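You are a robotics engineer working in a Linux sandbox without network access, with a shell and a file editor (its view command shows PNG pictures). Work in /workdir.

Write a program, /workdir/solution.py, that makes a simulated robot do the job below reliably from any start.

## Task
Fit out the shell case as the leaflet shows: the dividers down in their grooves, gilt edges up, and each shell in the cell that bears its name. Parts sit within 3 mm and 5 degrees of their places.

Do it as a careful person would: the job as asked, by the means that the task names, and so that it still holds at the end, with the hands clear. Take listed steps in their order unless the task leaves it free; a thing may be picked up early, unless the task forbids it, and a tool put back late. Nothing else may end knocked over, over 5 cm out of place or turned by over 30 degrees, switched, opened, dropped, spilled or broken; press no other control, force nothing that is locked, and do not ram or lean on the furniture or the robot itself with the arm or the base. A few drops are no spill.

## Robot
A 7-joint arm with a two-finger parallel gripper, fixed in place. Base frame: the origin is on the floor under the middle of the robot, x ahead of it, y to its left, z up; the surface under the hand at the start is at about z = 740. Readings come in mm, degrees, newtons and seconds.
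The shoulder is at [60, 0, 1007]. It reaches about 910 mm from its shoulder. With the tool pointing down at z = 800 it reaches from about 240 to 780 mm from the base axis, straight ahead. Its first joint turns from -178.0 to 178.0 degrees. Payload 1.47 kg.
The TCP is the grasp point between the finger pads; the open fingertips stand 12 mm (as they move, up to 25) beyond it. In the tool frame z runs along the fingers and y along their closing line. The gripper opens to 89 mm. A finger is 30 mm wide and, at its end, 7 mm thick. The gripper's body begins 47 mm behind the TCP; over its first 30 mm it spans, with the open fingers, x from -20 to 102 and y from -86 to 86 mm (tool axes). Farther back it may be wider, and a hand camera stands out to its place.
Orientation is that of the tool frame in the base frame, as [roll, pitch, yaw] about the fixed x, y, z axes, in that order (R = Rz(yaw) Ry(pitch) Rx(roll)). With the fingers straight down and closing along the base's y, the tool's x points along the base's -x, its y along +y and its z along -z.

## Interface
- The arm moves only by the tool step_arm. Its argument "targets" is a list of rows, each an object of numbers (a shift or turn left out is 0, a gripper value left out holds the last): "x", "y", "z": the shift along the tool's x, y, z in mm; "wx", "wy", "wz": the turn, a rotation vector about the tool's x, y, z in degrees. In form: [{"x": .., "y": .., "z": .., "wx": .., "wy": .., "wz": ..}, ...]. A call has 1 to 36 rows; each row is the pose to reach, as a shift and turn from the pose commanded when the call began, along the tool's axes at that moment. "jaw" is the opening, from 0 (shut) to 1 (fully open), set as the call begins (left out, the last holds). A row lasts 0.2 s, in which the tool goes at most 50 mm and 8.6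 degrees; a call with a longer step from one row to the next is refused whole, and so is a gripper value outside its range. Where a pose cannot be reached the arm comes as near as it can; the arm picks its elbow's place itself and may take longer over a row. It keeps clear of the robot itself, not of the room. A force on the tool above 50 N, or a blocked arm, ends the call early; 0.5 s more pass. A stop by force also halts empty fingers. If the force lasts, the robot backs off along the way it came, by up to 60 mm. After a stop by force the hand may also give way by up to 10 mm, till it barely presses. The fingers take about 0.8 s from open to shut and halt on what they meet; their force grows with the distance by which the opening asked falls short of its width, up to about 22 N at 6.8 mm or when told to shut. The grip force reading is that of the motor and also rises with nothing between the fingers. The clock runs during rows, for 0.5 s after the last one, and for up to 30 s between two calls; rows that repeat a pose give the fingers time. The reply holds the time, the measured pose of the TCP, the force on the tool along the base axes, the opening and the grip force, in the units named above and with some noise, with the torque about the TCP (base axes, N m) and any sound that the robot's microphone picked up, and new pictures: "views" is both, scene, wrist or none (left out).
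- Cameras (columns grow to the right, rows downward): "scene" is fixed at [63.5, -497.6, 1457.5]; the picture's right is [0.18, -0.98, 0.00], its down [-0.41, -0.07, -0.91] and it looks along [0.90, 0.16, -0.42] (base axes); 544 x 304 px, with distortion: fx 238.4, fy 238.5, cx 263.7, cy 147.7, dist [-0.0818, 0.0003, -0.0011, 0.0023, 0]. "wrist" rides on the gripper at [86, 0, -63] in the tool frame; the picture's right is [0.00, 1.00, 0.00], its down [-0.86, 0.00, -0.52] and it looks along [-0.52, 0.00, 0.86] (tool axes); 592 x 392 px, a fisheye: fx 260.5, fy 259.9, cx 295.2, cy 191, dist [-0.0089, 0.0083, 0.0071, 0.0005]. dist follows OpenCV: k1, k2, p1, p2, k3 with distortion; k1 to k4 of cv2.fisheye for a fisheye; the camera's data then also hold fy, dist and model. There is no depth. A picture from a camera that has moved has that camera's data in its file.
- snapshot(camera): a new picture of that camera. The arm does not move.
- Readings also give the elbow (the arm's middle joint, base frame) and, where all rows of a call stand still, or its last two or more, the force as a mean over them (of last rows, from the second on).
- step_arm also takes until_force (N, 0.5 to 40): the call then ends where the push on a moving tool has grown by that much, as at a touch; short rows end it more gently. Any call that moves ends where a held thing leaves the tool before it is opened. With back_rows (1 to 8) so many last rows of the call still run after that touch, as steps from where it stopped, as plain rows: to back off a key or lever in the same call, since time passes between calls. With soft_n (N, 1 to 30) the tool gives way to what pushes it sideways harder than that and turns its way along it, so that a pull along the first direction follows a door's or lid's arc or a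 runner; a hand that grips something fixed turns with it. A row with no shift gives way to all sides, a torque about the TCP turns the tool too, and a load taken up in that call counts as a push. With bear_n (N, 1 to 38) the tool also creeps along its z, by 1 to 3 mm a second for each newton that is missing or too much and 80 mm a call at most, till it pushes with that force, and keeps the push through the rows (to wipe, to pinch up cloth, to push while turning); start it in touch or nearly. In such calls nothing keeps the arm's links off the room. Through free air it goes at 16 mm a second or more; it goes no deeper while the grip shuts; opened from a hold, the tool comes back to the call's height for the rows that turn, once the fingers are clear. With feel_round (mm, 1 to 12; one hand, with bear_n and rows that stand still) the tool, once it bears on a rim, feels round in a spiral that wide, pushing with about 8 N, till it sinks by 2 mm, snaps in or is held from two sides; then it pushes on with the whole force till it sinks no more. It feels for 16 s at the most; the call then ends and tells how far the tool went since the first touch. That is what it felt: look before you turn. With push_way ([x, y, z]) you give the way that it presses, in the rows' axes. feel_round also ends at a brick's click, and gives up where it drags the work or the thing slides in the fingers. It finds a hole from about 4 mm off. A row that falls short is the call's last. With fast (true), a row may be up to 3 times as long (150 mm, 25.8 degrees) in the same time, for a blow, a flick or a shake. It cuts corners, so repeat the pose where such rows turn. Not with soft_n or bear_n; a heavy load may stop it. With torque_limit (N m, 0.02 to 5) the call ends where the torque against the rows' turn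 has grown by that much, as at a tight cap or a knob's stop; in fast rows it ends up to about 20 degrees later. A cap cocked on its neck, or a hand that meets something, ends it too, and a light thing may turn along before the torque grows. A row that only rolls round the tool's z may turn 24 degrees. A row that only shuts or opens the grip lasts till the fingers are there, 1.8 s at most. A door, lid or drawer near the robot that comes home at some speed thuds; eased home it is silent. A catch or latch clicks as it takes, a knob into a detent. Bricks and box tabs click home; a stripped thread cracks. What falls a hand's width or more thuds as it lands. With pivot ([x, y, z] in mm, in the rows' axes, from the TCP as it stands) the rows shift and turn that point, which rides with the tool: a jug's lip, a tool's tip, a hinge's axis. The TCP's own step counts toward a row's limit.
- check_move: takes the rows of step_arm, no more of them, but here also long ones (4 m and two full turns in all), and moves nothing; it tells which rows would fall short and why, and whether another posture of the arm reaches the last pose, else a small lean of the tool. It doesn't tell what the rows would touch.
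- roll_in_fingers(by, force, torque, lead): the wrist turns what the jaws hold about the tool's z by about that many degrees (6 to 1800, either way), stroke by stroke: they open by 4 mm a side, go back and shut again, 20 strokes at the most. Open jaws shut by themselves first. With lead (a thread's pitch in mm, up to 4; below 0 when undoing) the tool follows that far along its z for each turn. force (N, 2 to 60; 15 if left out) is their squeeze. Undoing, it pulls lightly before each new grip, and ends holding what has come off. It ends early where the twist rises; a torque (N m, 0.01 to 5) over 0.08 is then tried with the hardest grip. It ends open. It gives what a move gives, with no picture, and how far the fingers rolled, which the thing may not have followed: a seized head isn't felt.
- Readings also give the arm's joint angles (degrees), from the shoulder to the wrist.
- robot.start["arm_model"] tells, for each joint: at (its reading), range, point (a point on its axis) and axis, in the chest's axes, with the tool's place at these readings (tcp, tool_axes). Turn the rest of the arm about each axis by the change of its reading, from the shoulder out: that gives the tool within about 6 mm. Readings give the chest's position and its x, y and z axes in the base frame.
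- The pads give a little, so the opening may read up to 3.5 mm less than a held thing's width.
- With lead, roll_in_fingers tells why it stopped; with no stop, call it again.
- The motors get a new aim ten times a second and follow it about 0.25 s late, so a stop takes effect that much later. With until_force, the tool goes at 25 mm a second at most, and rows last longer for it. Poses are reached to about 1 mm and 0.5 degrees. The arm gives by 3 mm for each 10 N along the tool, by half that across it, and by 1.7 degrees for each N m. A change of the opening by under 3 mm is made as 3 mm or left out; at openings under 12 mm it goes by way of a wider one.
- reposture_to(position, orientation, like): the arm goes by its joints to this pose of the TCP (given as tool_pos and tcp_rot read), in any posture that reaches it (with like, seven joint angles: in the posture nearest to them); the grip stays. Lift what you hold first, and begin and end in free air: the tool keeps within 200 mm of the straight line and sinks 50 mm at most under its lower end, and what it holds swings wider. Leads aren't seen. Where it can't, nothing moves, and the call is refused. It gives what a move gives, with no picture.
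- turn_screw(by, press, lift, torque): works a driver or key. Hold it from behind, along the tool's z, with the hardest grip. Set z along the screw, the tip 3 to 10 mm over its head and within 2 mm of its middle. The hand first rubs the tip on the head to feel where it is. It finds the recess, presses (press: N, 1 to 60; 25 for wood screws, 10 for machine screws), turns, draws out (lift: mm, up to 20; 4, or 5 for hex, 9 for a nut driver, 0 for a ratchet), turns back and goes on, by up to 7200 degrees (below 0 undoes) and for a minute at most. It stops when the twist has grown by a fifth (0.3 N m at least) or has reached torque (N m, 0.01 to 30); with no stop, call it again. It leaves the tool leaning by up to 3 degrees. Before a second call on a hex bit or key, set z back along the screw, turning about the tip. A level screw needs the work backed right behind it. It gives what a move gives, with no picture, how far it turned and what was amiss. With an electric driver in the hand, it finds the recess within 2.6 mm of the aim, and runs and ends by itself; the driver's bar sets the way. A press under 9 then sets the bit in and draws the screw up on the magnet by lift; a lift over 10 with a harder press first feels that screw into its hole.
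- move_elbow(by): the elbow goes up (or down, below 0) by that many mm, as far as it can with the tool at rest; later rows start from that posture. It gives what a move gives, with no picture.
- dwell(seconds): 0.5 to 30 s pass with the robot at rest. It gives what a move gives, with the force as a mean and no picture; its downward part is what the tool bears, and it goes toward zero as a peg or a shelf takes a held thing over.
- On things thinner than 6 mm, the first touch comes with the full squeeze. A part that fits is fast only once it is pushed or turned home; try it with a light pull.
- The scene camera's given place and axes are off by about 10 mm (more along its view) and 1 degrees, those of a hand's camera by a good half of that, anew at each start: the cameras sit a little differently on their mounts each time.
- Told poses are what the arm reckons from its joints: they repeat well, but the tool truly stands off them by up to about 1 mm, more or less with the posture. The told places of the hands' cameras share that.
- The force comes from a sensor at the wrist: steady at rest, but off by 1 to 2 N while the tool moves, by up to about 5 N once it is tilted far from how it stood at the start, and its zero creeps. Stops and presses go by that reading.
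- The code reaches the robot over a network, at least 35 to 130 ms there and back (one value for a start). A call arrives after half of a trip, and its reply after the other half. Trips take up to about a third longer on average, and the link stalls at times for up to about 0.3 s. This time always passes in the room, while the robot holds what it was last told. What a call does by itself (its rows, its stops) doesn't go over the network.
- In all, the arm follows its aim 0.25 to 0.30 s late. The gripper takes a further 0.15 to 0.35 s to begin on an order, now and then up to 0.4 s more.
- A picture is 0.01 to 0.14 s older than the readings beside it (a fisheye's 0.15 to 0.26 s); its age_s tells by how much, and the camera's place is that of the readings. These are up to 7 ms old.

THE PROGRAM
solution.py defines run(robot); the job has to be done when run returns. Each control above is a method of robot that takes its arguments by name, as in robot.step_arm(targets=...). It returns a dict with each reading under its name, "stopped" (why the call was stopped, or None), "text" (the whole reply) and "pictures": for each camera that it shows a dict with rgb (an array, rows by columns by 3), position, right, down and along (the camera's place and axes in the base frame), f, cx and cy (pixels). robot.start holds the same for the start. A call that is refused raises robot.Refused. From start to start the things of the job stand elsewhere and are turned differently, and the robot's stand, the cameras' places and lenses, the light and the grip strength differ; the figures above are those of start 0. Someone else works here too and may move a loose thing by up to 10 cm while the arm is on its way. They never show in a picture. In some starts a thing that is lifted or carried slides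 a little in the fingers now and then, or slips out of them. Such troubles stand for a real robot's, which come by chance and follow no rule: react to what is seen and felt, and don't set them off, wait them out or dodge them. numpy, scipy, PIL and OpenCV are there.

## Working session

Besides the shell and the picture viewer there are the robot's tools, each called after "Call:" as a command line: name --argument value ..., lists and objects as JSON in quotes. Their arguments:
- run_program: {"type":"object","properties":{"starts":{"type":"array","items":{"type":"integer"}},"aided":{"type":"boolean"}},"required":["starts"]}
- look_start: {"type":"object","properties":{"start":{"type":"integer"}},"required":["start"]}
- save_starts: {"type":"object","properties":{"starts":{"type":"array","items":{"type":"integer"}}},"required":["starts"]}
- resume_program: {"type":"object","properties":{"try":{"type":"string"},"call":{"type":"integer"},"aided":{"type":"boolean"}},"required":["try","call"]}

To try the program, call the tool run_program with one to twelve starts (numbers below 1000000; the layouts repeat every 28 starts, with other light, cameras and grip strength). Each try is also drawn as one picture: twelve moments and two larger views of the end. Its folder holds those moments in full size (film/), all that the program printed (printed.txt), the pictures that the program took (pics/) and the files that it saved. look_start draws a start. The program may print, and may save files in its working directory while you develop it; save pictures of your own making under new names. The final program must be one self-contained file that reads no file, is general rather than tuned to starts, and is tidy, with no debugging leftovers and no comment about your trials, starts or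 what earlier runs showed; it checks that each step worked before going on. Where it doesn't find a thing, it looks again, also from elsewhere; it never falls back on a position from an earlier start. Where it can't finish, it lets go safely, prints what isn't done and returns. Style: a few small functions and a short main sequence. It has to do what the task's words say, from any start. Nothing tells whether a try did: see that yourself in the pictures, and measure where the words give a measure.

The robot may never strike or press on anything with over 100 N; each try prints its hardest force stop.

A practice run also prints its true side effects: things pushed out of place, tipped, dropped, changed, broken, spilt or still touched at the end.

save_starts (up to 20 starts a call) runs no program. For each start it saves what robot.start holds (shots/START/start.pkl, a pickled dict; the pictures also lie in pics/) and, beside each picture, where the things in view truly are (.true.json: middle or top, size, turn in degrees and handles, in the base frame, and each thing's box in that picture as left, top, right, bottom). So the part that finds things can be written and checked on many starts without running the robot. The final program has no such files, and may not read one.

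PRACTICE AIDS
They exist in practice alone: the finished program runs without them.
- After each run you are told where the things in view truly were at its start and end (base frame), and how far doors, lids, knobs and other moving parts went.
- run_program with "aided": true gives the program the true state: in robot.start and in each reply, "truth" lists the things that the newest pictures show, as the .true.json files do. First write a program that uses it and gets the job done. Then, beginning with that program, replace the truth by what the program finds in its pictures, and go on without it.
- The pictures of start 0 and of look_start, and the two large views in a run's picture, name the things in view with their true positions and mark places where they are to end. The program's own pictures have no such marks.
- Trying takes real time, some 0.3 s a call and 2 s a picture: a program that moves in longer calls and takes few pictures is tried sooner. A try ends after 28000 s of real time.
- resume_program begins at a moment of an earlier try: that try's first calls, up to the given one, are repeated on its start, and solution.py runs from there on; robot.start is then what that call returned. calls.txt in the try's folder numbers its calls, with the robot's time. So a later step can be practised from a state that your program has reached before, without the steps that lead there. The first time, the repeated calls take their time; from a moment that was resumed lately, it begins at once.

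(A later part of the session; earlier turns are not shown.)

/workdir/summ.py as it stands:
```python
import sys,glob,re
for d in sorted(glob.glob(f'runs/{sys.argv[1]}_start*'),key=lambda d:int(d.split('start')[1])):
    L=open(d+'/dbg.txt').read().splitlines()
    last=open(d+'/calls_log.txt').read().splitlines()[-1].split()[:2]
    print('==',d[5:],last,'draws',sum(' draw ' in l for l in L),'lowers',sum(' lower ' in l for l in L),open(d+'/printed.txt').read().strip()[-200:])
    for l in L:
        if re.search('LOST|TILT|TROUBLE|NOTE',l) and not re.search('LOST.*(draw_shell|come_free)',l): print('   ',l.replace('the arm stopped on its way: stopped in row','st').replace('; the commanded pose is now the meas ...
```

Call:
run_program --starts '[355,356,357,358,359,360,361,362,363,364,365,366]'

```text
start 355: the program ran to its end; ended at 893 s after 576 calls; force stops 0; side effects: none; picture: runs/076_start355/film.png
truly, at the start (base frame, mm): shell case middle [555.0, 200.0, 757.0], turned -90.0 degrees; long divider middle [524.0, 535.0, 760.0], turned 33.0 degrees; long divider middle [550.0, 495.0, 760.0], turned 33.0 degrees; short divider middle [577.0, 455.0, 760.0], turned 33.0 degrees; short divider middle [603.0, 415.0, 760.0], turned 33.0 degrees; small scallop shell middle [571.0, -144.0, 747.0], turned -34.0 degrees; small whelk shell middle [708.0, -226.0, 753.0], turned -29.0 degrees; small cockle shell middle [507.0, 21.0, 750.0], turned 40.0 degrees; small cowrie shell middle [437.0, -139.0, 750.0], turned 78.0 degrees; small red starfish middle [647.0, -30.0, 747.0], turned -93.0 degrees; small moon snail shell middle [787.0, -61.0, 750.0], turned -71.0 degrees; small turret shell middle [557.0, -246.0, 749.0], turned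 -146.0 degrees; small urchin shell middle [720.0, 172.0, 751.0], turned 139.0 degrees; small olive shell middle [315.0, 39.0, 750.0], turned -64.0 degrees
truly, at the end (base frame, mm): shell case middle [553.0, 200.0, 757.0], turned -90.0 degrees; long divider middle [588.0, 200.0, 760.0], turned 90.0 degrees; long divider middle [519.0, 200.0, 760.0], turned 90.0 degrees; short divider middle [554.0, 160.0, 760.0], turned 0.0 degrees; short divider middle [554.0, 240.0, 760.0], turned 0.0 degrees; small scallop shell middle [619.0, 281.0, 753.0], turned -88.0 degrees; small whelk shell middle [620.0, 199.0, 759.0], turned -89.0 degrees; small cockle shell middle [619.0, 118.0, 756.0], turned -91.0 degrees; small cowrie shell middle [550.0, 280.0, 756.0], turned -91.0 degrees; small red starfish middle [550.0, 199.0, 753.0], turned -89.0 degrees; small moon snail shell middle [549.0, 119.0, 756.0], turned -90.0 degrees; small turret shell middle [481.0, 281.0, 755.0], turned -90.0 degrees; small urchin shell middle [481.0, 199.0, 757.0], turned -90.0 degrees; small olive shell middle [480.0, 119.0, 756.0], turned -89.0 degrees; divider block middle [563.0, 475.0, 747.0], turned 33.0 degrees; shell case leaflet middle [894.0, 195.0, 873.0], turned -91.0 degrees
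The case is fitted out.

start 356: the program ran to its end; ended at 1963 s after 1203 calls; force stops 0; side effects: none; picture: runs/076_start356/film.png
truly, at the start (base frame, mm): shell case middle [575.0, 300.0, 757.0], turned -97.0 degrees; long divider middle [526.0, 664.0, 760.0], turned -19.0 degrees; long divider middle [510.0, 619.0, 760.0], turned -19.0 degrees; short divider middle [494.0, 573.0, 760.0], turned -19.0 degrees; short divider middle [479.0, 528.0, 760.0], turned -19.0 degrees; small scallop shell middle [494.0, -23.0, 747.0], turned -94.0 degrees; small whelk shell middle [623.0, 90.0, 753.0], turned 152.0 degrees; small cockle shell middle [392.0, 23.0, 750.0], turned 46.0 degrees; small cowrie shell middle [360.0, -69.0, 750.0], turned -147.0 degrees; small red starfish middle [472.0, -111.0, 747.0], turned -134.0 degrees; small moon snail shell middle [771.0, 7.0, 750.0], turned -154.0 degrees; small turret shell middle [483.0, 96.0, 749.0], turned 43.0 degrees; small urchin shell middle [744.0, 183.0, 751.0], turned -162.0 degrees; small olive shell middle [788.0, -108.0, 750.0], turned 21.0 degrees
truly, at the end (base frame, mm): shell case middle [575.0, 300.0, 757.0], turned -97.0 degrees; long divider middle [609.0, 296.0, 760.0], turned 83.0 degrees; long divider middle [540.0, 304.0, 760.0], turned 83.0 degrees; short divider middle [570.0, 260.0, 760.0], turned -7.0 degrees; short divider middle [580.0, 341.0, 760.0], turned -7.0 degrees; small scallop shell middle [650.0, 372.0, 753.0], turned -96.0 degrees; small whelk shell middle [641.0, 293.0, 759.0], turned -98.0 degrees; small cockle shell middle [629.0, 212.0, 756.0], turned -98.0 degrees; small cowrie shell middle [582.0, 380.0, 756.0], turned -100.0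 degrees; small red starfish middle [572.0, 300.0, 753.0], turned -96.0 degrees; small moon snail shell middle [771.0, 7.0, 750.0], turned -154.0 degrees; small turret shell middle [512.0, 391.0, 755.0], turned -97.0 degrees; small urchin shell middle [744.0, 183.0, 751.0], turned -162.0 degrees; small olive shell middle [788.0, -108.0, 750.0], turned 21.0 degrees; teal mug middle [894.0, -236.0, 786.0], turned -110.0 degrees; shell case leaflet middle [900.0, 282.0, 873.0], turned -94.0 degrees
Not done: the urchin is not in its place (the fingers came down on something by the urchin); the olive is not in its place (the fingers came down on something by the olive); the moon snail is not in its place (the fingers came down on something by the moon snail)

start 357: the program ran to its end; ended at 867 s after 548 calls; force stops 0; side effects: none; picture: runs/076_start357/film.png
truly, at the start (base frame, mm): shell case middle [547.0, 320.0, 757.0], turned 175.0 degrees; long divider middle [529.0, 658.0, 760.0], turned 13.0 degrees; long divider middle [540.0, 611.0, 760.0], turned 13.0 degrees; short divider middle [551.0, 564.0, 760.0], turned 13.0 degrees; short divider middle [562.0, 518.0, 760.0], turned 13.0 degrees; small scallop shell middle [393.0, -13.0, 747.0], turned -152.0 degrees; small whelk shell middle [453.0, 145.0, 753.0], turned -85.0 degrees; small cockle shell middle [450.0, -103.0, 750.0], turned -169.0 degrees; small cowrie shell middle [599.0, -96.0, 750.0], turned -89.0 degrees; small red starfish middle [597.0, -16.0, 747.0], turned -109.0 degrees; small moon snail shell middle [705.0, -115.0, 750.0], turned 156.0 degrees; small turret shell middle [526.0, 87.0, 749.0], turned -16.0 degrees; small urchin shell middle [655.0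, 132.0, 751.0], turned 112.0 degrees; small olive shell middle [346.0, 200.0, 750.0], turned 42.0 degrees
truly, at the end (base frame, mm): shell case middle [547.0, 321.0, 757.0], turned 175.0 degrees; long divider middle [545.0, 287.0, 760.0], turned -5.0 degrees; long divider middle [551.0, 356.0, 760.0], turned -5.0 degrees; short divider middle [507.0, 325.0, 760.0], turned 85.0 degrees; short divider middle [588.0, 318.0, 760.0], turned 85.0 degrees; small scallop shell middle [623.0, 248.0, 753.0], turned 176.0 degrees; small whelk shell middle [540.0, 255.0, 759.0], turned 175.0 degrees; small cockle shell middle [461.0, 264.0, 756.0], turned 174.0 degrees; small cowrie shell middle [629.0, 318.0, 756.0], turned 175.0 degrees; small red starfish middle [548.0, 324.0, 753.0], turned 175.0 degrees; small moon snail shell middle [468.0, 333.0, 756.0], turned 175.0 degrees; small turret shell middle [634.0, 387.0, 755.0], turned 176.0 degrees; small urchin shell middle [553.0, 395.0, 757.0], turned 175.0 degrees; small olive shell middle [473.0, 401.0, 756.0], turned 175.0 degrees; divider block middle [545.0, 587.0, 747.0], turned 13.0 degrees; shell case leaflet middle [871.0, 174.0, 873.0], turned -93.0 degrees
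The case is fitted out.

start 358: the program ran to its end; ended at 1139 s after 706 calls; force stops 0; side effects: none; picture: runs/076_start358/film.png
truly, at the start (base frame, mm): shell case middle [474.0, 49.0, 757.0], turned -175.0 degrees; long divider middle [657.0, 387.0, 760.0], turned -8.0 degrees; long divider middle [651.0, 339.0, 760.0], turned -8.0 degrees; short divider middle [644.0, 291.0, 760.0], turned -8.0 degrees; short divider middle [637.0, 244.0, 760.0], turned -8.0 degrees; small scallop shell middle [717.0, -127.0, 747.0], turned -114.0 degrees; small whelk shell middle [718.0, -356.0, 753.0], turned -85.0 degrees; small cockle shell middle [539.0, -398.0, 750.0], turned 59.0 degrees; small cowrie shell middle [634.0, -147.0, 750.0], turned -94.0 degrees; small red starfish middle [776.0, -247.0, 747.0], turned 103.0 degrees; small moon snail shell middle [548.0, -141.0, 750.0], turned -107.0 degrees; small turret shell middle [556.0, -289.0, 749.0], turned 78.0 degrees; small urchin shell middle [668.0, 75.0, 751.0], turned 140.0 degrees; small olive shell middle [399.0, -257.0, 750.0], turned 159.0 degrees
truly, at the end (base frame, mm): shell case middle [473.0, 50.0, 757.0], turned -175.0 degrees; long divider middle [476.0, 16.0, 760.0], turned 5.0 degrees; long divider middle [471.0, 85.0, 760.0], turned 5.0 degrees; short divider middle [434.0, 47.0, 760.0], turned 95.0 degrees; short divider middle [513.0, 53.0, 760.0], turned 95.0 degrees; small scallop shell middle [559.0, -8.0, 753.0], turned -174.0 degrees; small whelk shell middle [479.0, -16.0, 759.0], turned -175.0 degrees; small cockle shell middle [398.0, -22.0, 756.0], turned -176.0 degrees; small cowrie shell middle [554.0, 60.0, 756.0], turned -174.0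 degrees; small red starfish middle [473.0, 54.0, 753.0], turned -175.0 degrees; small moon snail shell middle [393.0, 49.0, 756.0], turned -177.0 degrees; small turret shell middle [548.0, 129.0, 755.0], turned -174.0 degrees; small urchin shell middle [467.0, 123.0, 757.0], turned -175.0 degrees; small olive shell middle [385.0, 117.0, 756.0], turned -175.0 degrees; divider block middle [647.0, 315.0, 747.0], turned -8.0 degrees; shell case leaflet middle [898.0, 157.0, 873.0], turned -91.0 degrees
The case is fitted out.

start 359: the program ran to its end; ended at 950 s after 592 calls; force stops 0; side effects: none; picture: runs/076_start359/film.png
truly, at the start (base frame, mm): shell case middle [608.0, 139.0, 757.0], turned -88.0 degrees; long divider middle [675.0, 483.0, 760.0], turned -23.0 degrees; long divider middle [655.0, 439.0, 760.0], turned -23.0 degrees; short divider middle [636.0, 395.0, 760.0], turned -23.0 degrees; short divider middle [617.0, 350.0, 760.0], turned -23.0 degrees; small scallop shell middle [435.0, -114.0, 747.0], turned -159.0 degrees; small whelk shell middle [643.0, -197.0, 753.0], turned 144.0 degrees; small cockle shell middle [600.0, -312.0, 750.0], turned -179.0 degrees; small cowrie shell middle [437.0, -214.0, 750.0], turned 22.0 degrees; small red starfish middle [778.0, 33.0, 747.0], turned 110.0 degrees; small moon snail shell middle [733.0, -174.0, 750.0], turned 140.0 degrees; small turret shell middle [555.0, -139.0, 749.0], turned -172.0 degrees; small urchin shell middle [659.0, -40.0, 751.0], turned -176.0 degrees; small olive shell middle [534.0, -61.0, 750.0], turned 174.0 degrees
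truly, at the end (base frame, mm): shell case middle [607.0, 139.0, 757.0], turned -88.0 degrees; long divider middle [641.0, 140.0, 760.0], turned 92.0 degrees; long divider middle [572.0, 138.0, 760.0], turned 92.0 degrees; short divider middle [608.0, 99.0, 760.0], turned 2.0 degrees; short divider middle [605.0, 180.0, 760.0], turned 2.0 degrees; small scallop shell middle [669.0, 222.0, 753.0], turned -89.0 degrees; small whelk shell middle [673.0, 141.0, 759.0], turned -87.0 degrees; small cockle shell middle [674.0, 60.0, 756.0], turned -89.0 degrees; small cowrie shell middle [600.0, 219.0, 756.0], turned -88.0 degrees; small red starfish middle [605.0, 139.0, 753.0], turned -89.0 degrees; small moon snail shell middle [604.0, 57.0, 756.0], turned -89.0 degrees; small turret shell middle [531.0, 217.0, 755.0], turned -88.0 degrees; small urchin shell middle [534.0, 136.0, 757.0], turned -88.0 degrees; small olive shell middle [537.0, 55.0, 756.0], turned -89.0 degrees; divider block middle [646.0, 416.0, 747.0], turned -23.0 degrees; shell case leaflet middle [947.0, 88.0, 873.0], turned -85.0 degrees
The case is fitted out.

start 360: the program ran to its end; ended at 995 s after 622 calls; force stops 0; side effects: none; picture: runs/076_start360/film.png
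truly, at the start (base frame, mm): shell case middle [603.0, 222.0, 757.0], turned 2.0 degrees; long divider middle [554.0, 570.0, 760.0], turned 3.0 degrees; long divider middle [556.0, 522.0, 760.0], turned 3.0 degrees; short divider middle [559.0, 474.0, 760.0], turned 3.0 degrees; short divider middle [561.0, 426.0, 760.0], turned 3.0 degrees; small scallop shell middle [708.0, -74.0, 747.0], turned 71.0 degrees; small whelk shell middle [738.0, -165.0, 753.0], turned 95.0 degrees; small cockle shell middle [495.0, -129.0, 750.0], turned -3.0 degrees; small cowrie shell middle [616.0, 32.0, 750.0], turned -162.0 degrees; small red starfish middle [395.0, -169.0, 747.0], turned -171.0 degrees; small moon snail shell middle [568.0, -234.0, 750.0], turned -145.0 degrees; small turret shell middle [498.0, -46.0, 749.0], turned -111.0 degrees; small urchin shell middle [563.0, -105.0, 751.0], turned 127.0 degrees; small olive shell middle [387.0, 148.0, 750.0], turned -152.0 degrees
truly, at the end (base frame, mm): shell case middle [603.0, 221.0, 757.0], turned 2.0 degrees; long divider middle [602.0, 256.0, 760.0], turned -178.0 degrees; long divider middle [604.0, 186.0, 760.0], turned 2.0 degrees; short divider middle [643.0, 223.0, 760.0], turned 92.0 degrees; short divider middle [563.0, 220.0, 760.0], turned 92.0 degrees; small scallop shell middle [521.0, 283.0, 753.0], turned 4.0 degrees; small whelk shell middle [601.0, 287.0, 759.0], turned 2.0 degrees; small cockle shell middle [681.0, 289.0, 756.0], turned 1.0 degrees; small cowrie shell middle [523.0, 214.0, 756.0], turned 2.0 degrees; small red starfish middle [603.0, 218.0, 753.0], turned 2.0 degrees; small moon snail shell middle [683.0, 220.0, 756.0], turned 6.0 degrees; small turret shell middle [526.0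, 146.0, 755.0], turned 2.0 degrees; small urchin shell middle [605.0, 148.0, 757.0], turned 3.0 degrees; small olive shell middle [687.0, 151.0, 756.0], turned 2.0 degrees; divider block middle [558.0, 498.0, 747.0], turned 3.0 degrees; shell case leaflet middle [905.0, 155.0, 873.0], turned -93.0 degrees
The case is fitted out.

start 361: the program ran to its end; ended at 4091 s after 2798 calls; force stops 0; side effects: none; picture: runs/076_start361/film.png
truly, at the start (base frame, mm): shell case middle [509.0, 200.0, 757.0], turned -89.0 degrees; long divider middle [590.0, 538.0, 760.0], turned -8.0 degrees; long divider middle [584.0, 490.0, 760.0], turned -8.0 degrees; short divider middle [577.0, 443.0, 760.0], turned -8.0 degrees; short divider middle [570.0, 395.0, 760.0], turned -8.0 degrees; small scallop shell middle [580.0, -58.0, 747.0], turned -3.0 degrees; small whelk shell middle [761.0, -19.0, 753.0], turned 91.0 degrees; small cockle shell middle [305.0, -82.0, 750.0], turned 127.0 degrees; small cowrie shell middle [836.0, 30.0, 750.0], turned 158.0 degrees; small red starfish middle [668.0, 102.0, 747.0], turned -175.0 degrees; small moon snail shell middle [690.0, -26.0, 750.0], turned -161.0 degrees; small turret shell middle [850.0, -127.0, 749.0], turned -69.0 degrees; small urchin shell middle [550.0, -207.0, 751.0], turned 154.0 degrees; small olive shell middle [447.0, -54.0, 750.0], turned 170.0 degrees
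truly, at the end (base frame, mm): shell case middle [448.0, 225.0, 757.0], turned -89.0 degrees; long divider middle [482.0, 226.0, 760.0], turned 91.0 degrees; long divider middle [413.0, 225.0, 760.0], turned 91.0 degrees; short divider middle [449.0, 185.0, 760.0], turned 1.0 degrees; short divider middle [447.0, 266.0, 760.0], turned 1.0 degrees; small scallop shell middle [514.0, 308.0, 753.0], turned 135.0 degrees; small whelk shell middle [513.0, 226.0, 759.0], turned -89.0 degrees; small cockle shell middle [513.0, 146.0, 756.0], turned -89.0 degrees; small cowrie shell middle [442.0, 305.0, 756.0], turned -89.0 degrees; small red starfish middle [445.0, 225.0, 753.0], turned -90.0 degrees; small moon snail shell middle [445.0, 144.0, 756.0], turned -85.0 degrees; small turret shell middle [372.0, 304.0, 755.0], turned -89.0 degrees; small urchin shell middle [374.0, 224.0, 757.0], turned -89.0 degrees; small olive shell middle [377.0, 142.0, 756.0], turned -89.0 degrees; divider block middle [580.0, 466.0, 747.0], turned -8.0 degrees
Not done: the scallop is not in its place (the scallop does not stay in its place)

start 362: the program ran to its end; ended at 1078 s after 726 calls; force stops 0; side effects: none; picture: runs/076_start362/film.png
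truly, at the start (base frame, mm): shell case middle [557.0, 244.0, 757.0], turned 90.0 degrees; long divider middle [531.0, 568.0, 760.0], turned -3.0 degrees; long divider middle [529.0, 520.0, 760.0], turned -3.0 degrees; short divider middle [526.0, 472.0, 760.0], turned -3.0 degrees; short divider middle [524.0, 424.0, 760.0], turned -3.0 degrees; small scallop shell middle [731.0, -128.0, 747.0], turned 161.0 degrees; small whelk shell middle [568.0, 21.0, 753.0], turned -14.0 degrees; small cockle shell middle [730.0, 78.0, 750.0], turned 168.0 degrees; small cowrie shell middle [509.0, -145.0, 750.0], turned -146.0 degrees; small red starfish middle [343.0, 130.0, 747.0], turned 0.0 degrees; small moon snail shell middle [327.0, -2.0, 750.0], turned 7.0 degrees; small turret shell middle [659.0, 1.0, 749.0], turned 162.0 degrees; small urchin shell middle [807.0, -23.0, 751.0], turned 105.0 degrees; small olive shell middle [392.0, -51.0, 750.0], turned -61.0 degrees
truly, at the end (base frame, mm): shell case middle [557.0, 245.0, 757.0], turned 90.0 degrees; long divider middle [523.0, 245.0, 760.0], turned 90.0 degrees; long divider middle [592.0, 245.0, 760.0], turned 90.0 degrees; short divider middle [558.0, 285.0, 760.0], turned 0.0 degrees; short divider middle [557.0, 205.0, 760.0], turned 0.0 degrees; small scallop shell middle [492.0, 163.0, 753.0], turned 92.0 degrees; small whelk shell middle [492.0, 245.0, 759.0], turned 90.0 degrees; small cockle shell middle [493.0, 326.0, 756.0], turned 90.0 degrees; small cowrie shell middle [561.0, 164.0, 756.0], turned 87.0 degrees; small red starfish middle [561.0, 245.0, 753.0], turned 90.0 degrees; small moon snail shell middle [562.0, 325.0, 756.0], turned 92.0 degrees; small turret shell middle [631.0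, 164.0, 755.0], turned 90.0 degrees; small urchin shell middle [631.0, 245.0, 757.0], turned 91.0 degrees; small olive shell middle [631.0, 326.0, 756.0], turned 91.0 degrees; divider block middle [527.0, 496.0, 747.0], turned -3.0 degrees; shell case leaflet middle [861.0, 341.0, 873.0], turned -93.0 degrees
The case is fitted out.

start 363: the program ran to its end; ended at 940 s after 602 calls; force stops 0; side effects: none; picture: runs/076_start363/film.png
truly, at the start (base frame, mm): shell case middle [629.0, 5.0, 757.0], turned -89.0 degrees; long divider middle [670.0, 333.0, 760.0], turned 2.0 degrees; long divider middle [672.0, 285.0, 760.0], turned 2.0 degrees; short divider middle [673.0, 237.0, 760.0], turned 2.0 degrees; short divider middle [675.0, 189.0, 760.0], turned 2.0 degrees; small scallop shell middle [641.0, -320.0, 747.0], turned -36.0 degrees; small whelk shell middle [748.0, -177.0, 753.0], turned 179.0 degrees; small cockle shell middle [521.0, -193.0, 750.0], turned -23.0 degrees; small cowrie shell middle [637.0, -400.0, 750.0], turned -158.0 degrees; small red starfish middle [647.0, -221.0, 747.0], turned -93.0 degrees; small moon snail shell middle [353.0, -216.0, 750.0], turned 176.0 degrees; small turret shell middle [428.0, -228.0, 749.0], turned -163.0 degrees; small urchin shell middle [447.0, -431.0, 751.0], turned 88.0 degrees; small olive shell middle [755.0, -240.0, 750.0], turned 163.0 degrees; divider block middle [672.0, 261.0, 747.0], turned 2.0 degrees
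truly, at the end (base frame, mm): shell case middle [629.0, 5.0, 757.0], turned -89.0 degrees; long divider middle [663.0, 6.0, 760.0], turned -89.0 degrees; long divider middle [594.0, 4.0, 760.0], turned -89.0 degrees; short divider middle [630.0, -35.0, 760.0], turned 1.0 degrees; short divider middle [628.0, 46.0, 760.0], turned 1.0 degrees; small scallop shell middle [691.0, 89.0, 753.0], turned -87.0 degrees; small whelk shell middle [694.0, 6.0, 759.0], turned -87.0 degrees; small cockle shell middle [695.0, -75.0, 756.0], turned -89.0 degrees; small cowrie shell middle [624.0, 87.0, 756.0], turned -89.0 degrees; small red starfish middle [624.0, 4.0, 753.0], turned -89.0 degrees; small moon snail shell middle [625.0, -76.0, 756.0], turned -90.0 degrees; small turret shell middle [553.0, 84.0, 755.0], turned -88.0 degrees; small urchin shell middle [554.0, 3.0, 757.0], turned -89.0 degrees; small olive shell middle [557.0, -78.0, 756.0], turned -88.0 degrees; divider block middle [672.0, 261.0, 747.0], turned 2.0 degrees
The case is fitted out.

start 364: the program ran to its end; ended at 1071 s after 688 calls; force stops 0; side effects: none; picture: runs/076_start364/film.png
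truly, at the start (base frame, mm): shell case middle [447.0, 204.0, 757.0], turned 93.0 degrees; long divider middle [521.0, 558.0, 760.0], turned -1.0 degrees; long divider middle [520.0, 510.0, 760.0], turned -1.0 degrees; short divider middle [520.0, 462.0, 760.0], turned -1.0 degrees; short divider middle [519.0, 414.0, 760.0], turned -1.0 degrees; small scallop shell middle [843.0, -110.0, 747.0], turned -37.0 degrees; small whelk shell middle [611.0, -14.0, 753.0], turned 163.0 degrees; small cockle shell middle [741.0, 58.0, 750.0], turned 2.0 degrees; small cowrie shell middle [509.0, -132.0, 750.0], turned -141.0 degrees; small red starfish middle [691.0, 239.0, 747.0], turned -73.0 degrees; small moon snail shell middle [670.0, -237.0, 750.0], turned 87.0 degrees; small turret shell middle [395.0, -1.0, 749.0], turned 177.0 degrees; small urchin shell middle [503.0, -210.0, 751.0], turned -119.0 degrees; small olive shell middle [399.0, -79.0, 750.0], turned 17.0 degrees
truly, at the end (base frame, mm): shell case middle [447.0, 205.0, 757.0], turned 93.0 degrees; long divider middle [413.0, 203.0, 760.0], turned 93.0 degrees; long divider middle [482.0, 207.0, 760.0], turned 93.0 degrees; short divider middle [445.0, 246.0, 760.0], turned -177.0 degrees; short divider middle [450.0, 165.0, 760.0], turned 3.0 degrees; small scallop shell middle [386.0, 120.0, 753.0], turned 96.0 degrees; small whelk shell middle [382.0, 202.0, 759.0], turned 93.0 degrees; small cockle shell middle [379.0, 282.0, 756.0], turned 92.0 degrees; small cowrie shell middle [456.0, 125.0, 756.0], turned 92.0 degrees; small red starfish middle [451.0, 204.0, 753.0], turned 93.0 degrees; small moon snail shell middle [447.0, 286.0, 756.0], turned 94.0 degrees; small turret shell middle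 [525.0, 129.0, 755.0], turned 94.0 degrees; small urchin shell middle [521.0, 209.0, 757.0], turned 92.0 degrees; small olive shell middle [517.0, 291.0, 756.0], turned 93.0 degrees; divider block middle [520.0, 486.0, 747.0], turned -1.0 degrees
The case is fitted out.

start 365: the program ran to its end; ended at 984 s after 601 calls; force stops 0; side effects: none; picture: runs/076_start365/film.png
truly, at the start (base frame, mm): shell case middle [568.0, 157.0, 757.0], turned 173.0 degrees; long divider middle [578.0, 493.0, 760.0], turned 4.0 degrees; long divider middle [582.0, 445.0, 760.0], turned 4.0 degrees; short divider middle [586.0, 397.0, 760.0], turned 4.0 degrees; short divider middle [589.0, 349.0, 760.0], turned 4.0 degrees; small scallop shell middle [540.0, -251.0, 747.0], turned -96.0 degrees; small whelk shell middle [715.0, -43.0, 753.0], turned 41.0 degrees; small cockle shell middle [380.0, -157.0, 750.0], turned -125.0 degrees; small cowrie shell middle [316.0, -18.0, 750.0], turned 74.0 degrees; small red starfish middle [756.0, 55.0, 747.0], turned 7.0 degrees; small moon snail shell middle [637.0, -19.0, 750.0], turned 155.0 degrees; small turret shell middle [642.0, -120.0, 749.0], turned 61.0 degrees; small urchin shell middle [319.0, 72.0, 751.0], turned 147.0 degrees; small olive shell middle [444.0, -80.0, 750.0], turned -148.0 degrees
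truly, at the end (base frame, mm): shell case middle [568.0, 158.0, 757.0], turned 173.0 degrees; long divider middle [563.0, 123.0, 760.0], turned -7.0 degrees; long divider middle [572.0, 192.0, 760.0], turned -7.0 degrees; short divider middle [528.0, 163.0, 760.0], turned 83.0 degrees; short divider middle [608.0, 152.0, 760.0], turned 83.0 degrees; small scallop shell middle [640.0, 84.0, 753.0], turned 172.0 degrees; small whelk shell middle [559.0, 92.0, 759.0], turned 172.0 degrees; small cockle shell middle [479.0, 104.0, 756.0], turned 173.0 degrees; small cowrie shell middle [648.0, 151.0, 756.0], turned 172.0 degrees; small red starfish middle [568.0, 160.0, 753.0], turned 173.0 degrees; small moon snail shell middle [488.0, 173.0, 756.0], turned 172.0 degrees; small turret shell middle [659.0, 220.0, 755.0], turned 173.0 degrees; small urchin shell middle [577.0, 230.0, 757.0], turned 173.0 degrees; small olive shell middle [496.0, 241.0, 756.0], turned 173.0 degrees; divider block middle [584.0, 421.0, 747.0], turned 4.0 degrees; shell case leaflet middle [906.0, 158.0, 873.0], turned -87.0 degrees
The case is fitted out.

start 366: the program ran to its end; ended at 1076 s after 673 calls; force stops 0; side effects: none; picture: runs/076_start366/film.png
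truly, at the start (base frame, mm): shell case middle [625.0, 142.0, 757.0], turned -170.0 degrees; long divider middle [548.0, 547.0, 760.0], turned 18.0 degrees; long divider middle [562.0, 501.0, 760.0], turned 18.0 degrees; short divider middle [577.0, 455.0, 760.0], turned 18.0 degrees; short divider middle [592.0, 410.0, 760.0], turned 18.0 degrees; small scallop shell middle [311.0, 7.0, 747.0], turned -125.0 degrees; small whelk shell middle [485.0, -270.0, 753.0], turned 30.0 degrees; small cockle shell middle [538.0, -41.0, 750.0], turned 31.0 degrees; small cowrie shell middle [351.0, 102.0, 750.0], turned 43.0 degrees; small red starfish middle [699.0, -137.0, 747.0], turned 157.0 degrees; small moon snail shell middle [717.0, -44.0, 750.0], turned -50.0 degrees; small turret shell middle [571.0, -154.0, 749.0], turned 20.0 degrees; small urchin shell middle [377.0, -206.0, 751.0], turned -112.0 degrees; small olive shell middle [422.0, 161.0, 750.0], turned 124.0 degrees
truly, at the end (base frame, mm): shell case middle [625.0, 142.0, 757.0], turned -170.0 degrees; long divider middle [631.0, 108.0, 760.0], turned 10.0 degrees; long divider middle [619.0, 177.0, 760.0], turned 10.0 degrees; short divider middle [585.0, 136.0, 760.0], turned 100.0 degrees; short divider middle [665.0, 150.0, 760.0], turned 100.0 degrees; small scallop shell middle [716.0, 92.0, 753.0], turned -169.0 degrees; small whelk shell middle [637.0, 77.0, 759.0], turned -169.0 degrees; small cockle shell middle [556.0, 65.0, 756.0], turned -171.0 degrees; small cowrie shell middle [703.0, 159.0, 756.0], turned -170.0 degrees; small red starfish middle [623.0, 146.0, 753.0], turned -170.0 degrees; small moon snail shell middle [543.0, 131.0, 756.0], turned -169.0 degrees; small turret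 shell middle [693.0, 229.0, 755.0], turned -170.0 degrees; small urchin shell middle [612.0, 214.0, 757.0], turned -170.0 degrees; small olive shell middle [532.0, 200.0, 756.0], turned -169.0 degrees; shell case leaflet middle [909.0, 211.0, 873.0], turned -88.0 degrees; divider block middle [570.0, 478.0, 747.0], turned 18.0 degrees
The case is fitted out.
```

```bash
cd /workdir && python summ.py 076; grep -n -i "trouble\|ROUND\|LOST" runs/076_start356/dbg.txt | head -50; grep -n -i "trouble\|ROUND\|LOST" runs/076_start361/dbg.txt | head -50
```

```text
== 076_start355 ['576', '892.6'] draws 2 lowers 4 The case is fitted out.
== 076_start356 ['1203', '1962.5'] draws 11 lowers 4  on something by the urchin); the olive is not in its place (the fingers came down on something by the olive); the moon snail is not in its place (the fingers came down on something by the moon snail)
    352 TROUBLE the fingers came down on something by the urchin
    363 TROUBLE the fingers came down on something by the urchin
    399 TROUBLE the fingers came down on something by the whelk
    438 TROUBLE the fingers came down on something by the olive
    449 TROUBLE the fingers came down on something by the olive
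    490 TROUBLE the fingers came down on something by the moon snail
    501 TROUBLE the fingers came down on something by the moon snail
    652 TROUBLE st 4: the force on the tool changed by as much as was asked; the commanded pose now lies on the row's line, as far along as the tool got
    705 TROUBLE the fingers came down on something by the urchin
    716 TROUBLE the fingers came down on something by the urchin
    739 TROUBLE the fingers came down on something by the olive
    750 TROUBLE the fingers came down on something by the olive
    768 TROUBLE the fingers came down on something by the moon snail
    779 TROUBLE the fingers came down on something by the moon snail
    821 TROUBLE the fingers came down on something by the urchin
    832 TROUBLE the fingers came down on something by the urchin
    855 TROUBLE the fingers came down on something by the olive
    866 TROUBLE the fingers came down on something by the olive
    884 TROUBLE the fingers came down on something by the moon snail
    895 TROUBLE the fingers came down on something by the moon snail
    923 TROUBLE the fingers came down on something by the urchin
    934 TROUBLE the fingers came down on something by the urchin
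    957 TROUBLE the fingers came down on something by the olive
    968 TROUBLE the fingers came down on something by the olive
    986 TROUBLE the fingers came down on something by the moon snail
    997 TROUBLE the fingers came down on something by the moon snail
    1025 TROUBLE the fingers came down on something by the urchin
    1036 TROUBLE the fingers came down on something by the urchin
    1059 TROUBLE the fingers came down on something by the olive
    1070 TROUBLE the fingers came down on something by the olive
    1088 TROUBLE the fingers came down on something by the moon snail
    1099 TROUBLE the fingers came down on something by the moon snail
    1127 TROUBLE the fingers came down on something by the urchin
    1138 TROUBLE the fingers came down on something by the urchin
    1161 TROUBLE the fingers came down on something by the olive
    1172 TROUBLE the fingers came down on something by the olive
    1190 TROUBLE the fingers came down on something by the moon snail
    1201 TROUBLE the fingers came down on something by the moon snail
== 076_start357 ['548', '866.5'] draws 2 lowers 7 The case is fitted out.
== 076_start358 ['706', '1139.1'] draws 3 lowers 6 The case is fitted out.
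== 076_start359 ['592', '949.9'] draws 3 lowers 6 The case is fitted out.
== 076_start360 ['622', '994.5'] draws 4 lowers 9 The case is fitted out.
== 076_start361 ['2798', '4091.1'] draws 2 lowers 6 Not done: the scallop is not in its place (the scallop does not stay in its place)
    128 LOST 206.2 attempt>fit_divider [578.6 491.9 838.5  -7.5  25.   -0.1] gap 0.0
    128 TROUBLE st 3: the held thing left the tool
    129 LOST 206.9 attempt>let_go>withdraw [578.6 491.9 838.6  -7.5  24.9  -0.1] gap 0.0
    420 LOST 733.5 place_shell>restage>take_shell [835.9  28.7 791.1  29.8  20.1  -0.2] gap 20.8
    420 TROUBLE st 3: the held thing left the tool
    482 LOST 845.7 place_shell>lay_in_cell>travel [514.3 295.8 810.9 171.4  -0.1  -0.1] gap 43.2
    482 TROUBLE st 14: the held thing left the tool
    756 TROUBLE the scallop does not stay in its place
    1200 TROUBLE the scallop does not stay in its place
    1348 TROUBLE the scallop does not stay in its place
    1551 TROUBLE the scallop does not stay in its place
    1700 TROUBLE the scallop does not stay in its place
    1903 TROUBLE the scallop does not stay in its place
    2053 TROUBLE the scallop does not stay in its place
    2256 TROUBLE the scallop does not stay in its place
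    2404 TROUBLE the scallop does not stay in its place
    2609 TROUBLE the scallop does not stay in its place
    2758 TROUBLE the scallop does not stay in its place
== 076_start362 ['726', '1077.6'] draws 6 lowers 13 The case is fitted out.
== 076_start363 ['602', '939.5'] draws 2 lowers 23 The case is fitted out.
== 076_start364 ['688', '1070.5'] draws 2 lowers 5 The case is fitted out.
== 076_start365 ['601', '983.8'] draws 3 lowers 4 The case is fitted out.
== 076_start366 ['673', '1076.1'] draws 4 lowers 9 The case is fitted out.
13:244 ROUND
17:261   took turret pitch 0 w 17.4 open 30.4 gap 16.4 ground 1.6 [0.1, 0.3, 0.2]
24:289   took scallop pitch 0 w 54.4 open 64.5 gap 54.4 ground 1.4 [-0.3, 0.3, 2.7]
31:316   took cowrie pitch 0 w 30.4 open 40.6 gap 32.0 ground 0.9 [0.0, -0.7, 1.4]
42:352 TROUBLE the fingers came down on something by the urchin
45:363 TROUBLE the fingers came down on something by the urchin
48:376   took starfish pitch 0 w 49.7 open 59.7 gap 50.0 ground 1.2 [0.5, -0.1, 1.8]
55:399 TROUBLE the fingers came down on something by the whelk
58:412   took whelk pitch 0 w 29.8 open 39.9 gap 27.6 ground 2.0 [0.3, 1.0, 2.6]
65:438 TROUBLE the fingers came down on something by the olive
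68:449 TROUBLE the fingers came down on something by the olive
71:462   took cockle pitch 0 w 43.6 open 53.8 gap 43.2 ground 1.1 [0.8, 1.1, 2.4]
78:490 TROUBLE the fingers came down on something by the moon snail
81:501 TROUBLE the fingers came down on something by the moon snail
84:516 ROUND
137:652 TROUBLE the arm stopped on its way: stopped in row 4: the force on the tool changed by as much as was asked; the commanded pose now lies on the row's line, as far along as the tool got
141:665   took cowrie pitch 0 w 30.4 open 40.6 gap 32.0 ground 1.5 [0.8, 1.0, 1.4]
156:705 TROUBLE the fingers came down on something by the urchin
159:716 TROUBLE the fingers came down on something by the urchin
168:739 TROUBLE the fingers came down on something by the olive
171:750 TROUBLE the fingers came down on something by the olive
177:768 TROUBLE the fingers came down on something by the moon snail
180:779 TROUBLE the fingers came down on something by the moon snail
183:794 ROUND
195:821 TROUBLE the fingers came down on something by the urchin
198:832 TROUBLE the fingers came down on something by the urchin
207:855 TROUBLE the fingers came down on something by the olive
210:866 TROUBLE the fingers came down on something by the olive
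216:884 TROUBLE the fingers came down on something by the moon snail
219:895 TROUBLE the fingers came down on something by the moon snail
220:896 ROUND
232:923 TROUBLE the fingers came down on something by the urchin
235:934 TROUBLE the fingers came down on something by the urchin
244:957 TROUBLE the fingers came down on something by the olive
247:968 TROUBLE the fingers came down on something by the olive
253:986 TROUBLE the fingers came down on something by the moon snail
256:997 TROUBLE the fingers came down on something by the moon snail
257:998 ROUND
269:1025 TROUBLE the fingers came down on something by the urchin
272:1036 TROUBLE the fingers came down on something by the urchin
281:1059 TROUBLE the fingers came down on something by the olive
284:1070 TROUBLE the fingers came down on something by the olive
290:1088 TROUBLE the fingers came down on something by the moon snail
293:1099 TROUBLE the fingers came down on something by the moon snail
294:1100 ROUND
306:1127 TROUBLE the fingers came down on something by the urchin
309:1138 TROUBLE the fingers came down on something by the urchin
318:1161 TROUBLE the fingers came down on something by the olive
321:1172 TROUBLE the fingers came down on something by the olive
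327:1190 TROUBLE the fingers came down on something by the moon snail
4:128 LOST 206.2 attempt>fit_divider [578.6 491.9 838.5  -7.5  25.   -0.1] gap 0.0
5:128 TROUBLE the arm stopped on its way: stopped in row 3: the held thing left the tool; the commanded pose is now the measured one
6:129 LOST 206.9 attempt>let_go>withdraw [578.6 491.9 838.6  -7.5  24.9  -0.1] gap 0.0
25:346 ROUND
28:364   took turret pitch 40 w 17.4 open 43.5 gap 15.2 ground 0.7 [0.8, 0.5, 2.3]
31:384   took turret pitch 0 w 17.4 open 30.4 gap 16.8 ground 0.9 [-0.1, 0.6, 0.2]
38:419   took cowrie pitch 20 w 30.4 open 55.7 gap 32.8 ground 0.8 [-2.0, -0.3, 4.9]
39:420 LOST 733.5 place_shell>restage>take_shell [835.9  28.7 791.1  29.8  20.1  -0.2] gap 20.8
40:420 TROUBLE the arm stopped on its way: stopped in row 3: the held thing left the tool; the commanded pose is now the measured one
44:437   took cowrie pitch 20 w 30.4 open 40.6 gap 31.7 ground 1.0 [0.0, 0.6, 1.4]
55:479   took scallop pitch 0 w 54.4 open 64.5 gap 54.4 ground 0.6 [1.2, -0.5, 2.2]
56:482 LOST 845.7 place_shell>lay_in_cell>travel [514.3 295.8 810.9 171.4  -0.1  -0.1] gap 43.2
57:482 TROUBLE the arm stopped on its way: stopped in row 14: the held thing left the tool; the commanded pose is now the measured one
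202:756 TROUBLE the scallop does not stay in its place
205:769   took urchin pitch 0 w 41.6 open 51.8 gap 41.3 ground 0.9 [0.5, -0.1, 2.6]
212:798   took starfish pitch 0 w 49.7 open 59.7 gap 49.9 ground 0.7 [-0.2, 1.0, 2.4]
219:829   took olive pitch 0 w 21.8 open 32.0 gap 20.0 ground 0.4 [0.1, 0.9, 0.5]
226:857   took whelk pitch 0 w 29.8 open 39.9 gap 27.2 ground 0.7 [-0.2, 0.3, 2.8]
233:886   took moon snail pitch 0 w 39.6 open 49.8 gap 39.2 ground 0.7 [-0.4, 0.7, 3.1]
245:936   took cockle pitch 0 w 43.6 open 53.8 gap 42.9 ground 0.4 [-0.4, 0.8, 3.6]
252:966 ROUND
389:1200 TROUBLE the scallop does not stay in its place
510:1348 TROUBLE the scallop does not stay in its place
529:1387 ROUND
656:1551 TROUBLE the scallop does not stay in its place
777:1700 TROUBLE the scallop does not stay in its place
796:1739 ROUND
923:1903 TROUBLE the scallop does not stay in its place
1044:2053 TROUBLE the scallop does not stay in its place
1063:2092 ROUND
1190:2256 TROUBLE the scallop does not stay in its place
1311:2404 TROUBLE the scallop does not stay in its place
1330:2443 ROUND
1457:2609 TROUBLE the scallop does not stay in its place
1578:2758 TROUBLE the scallop does not stay in its place
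```

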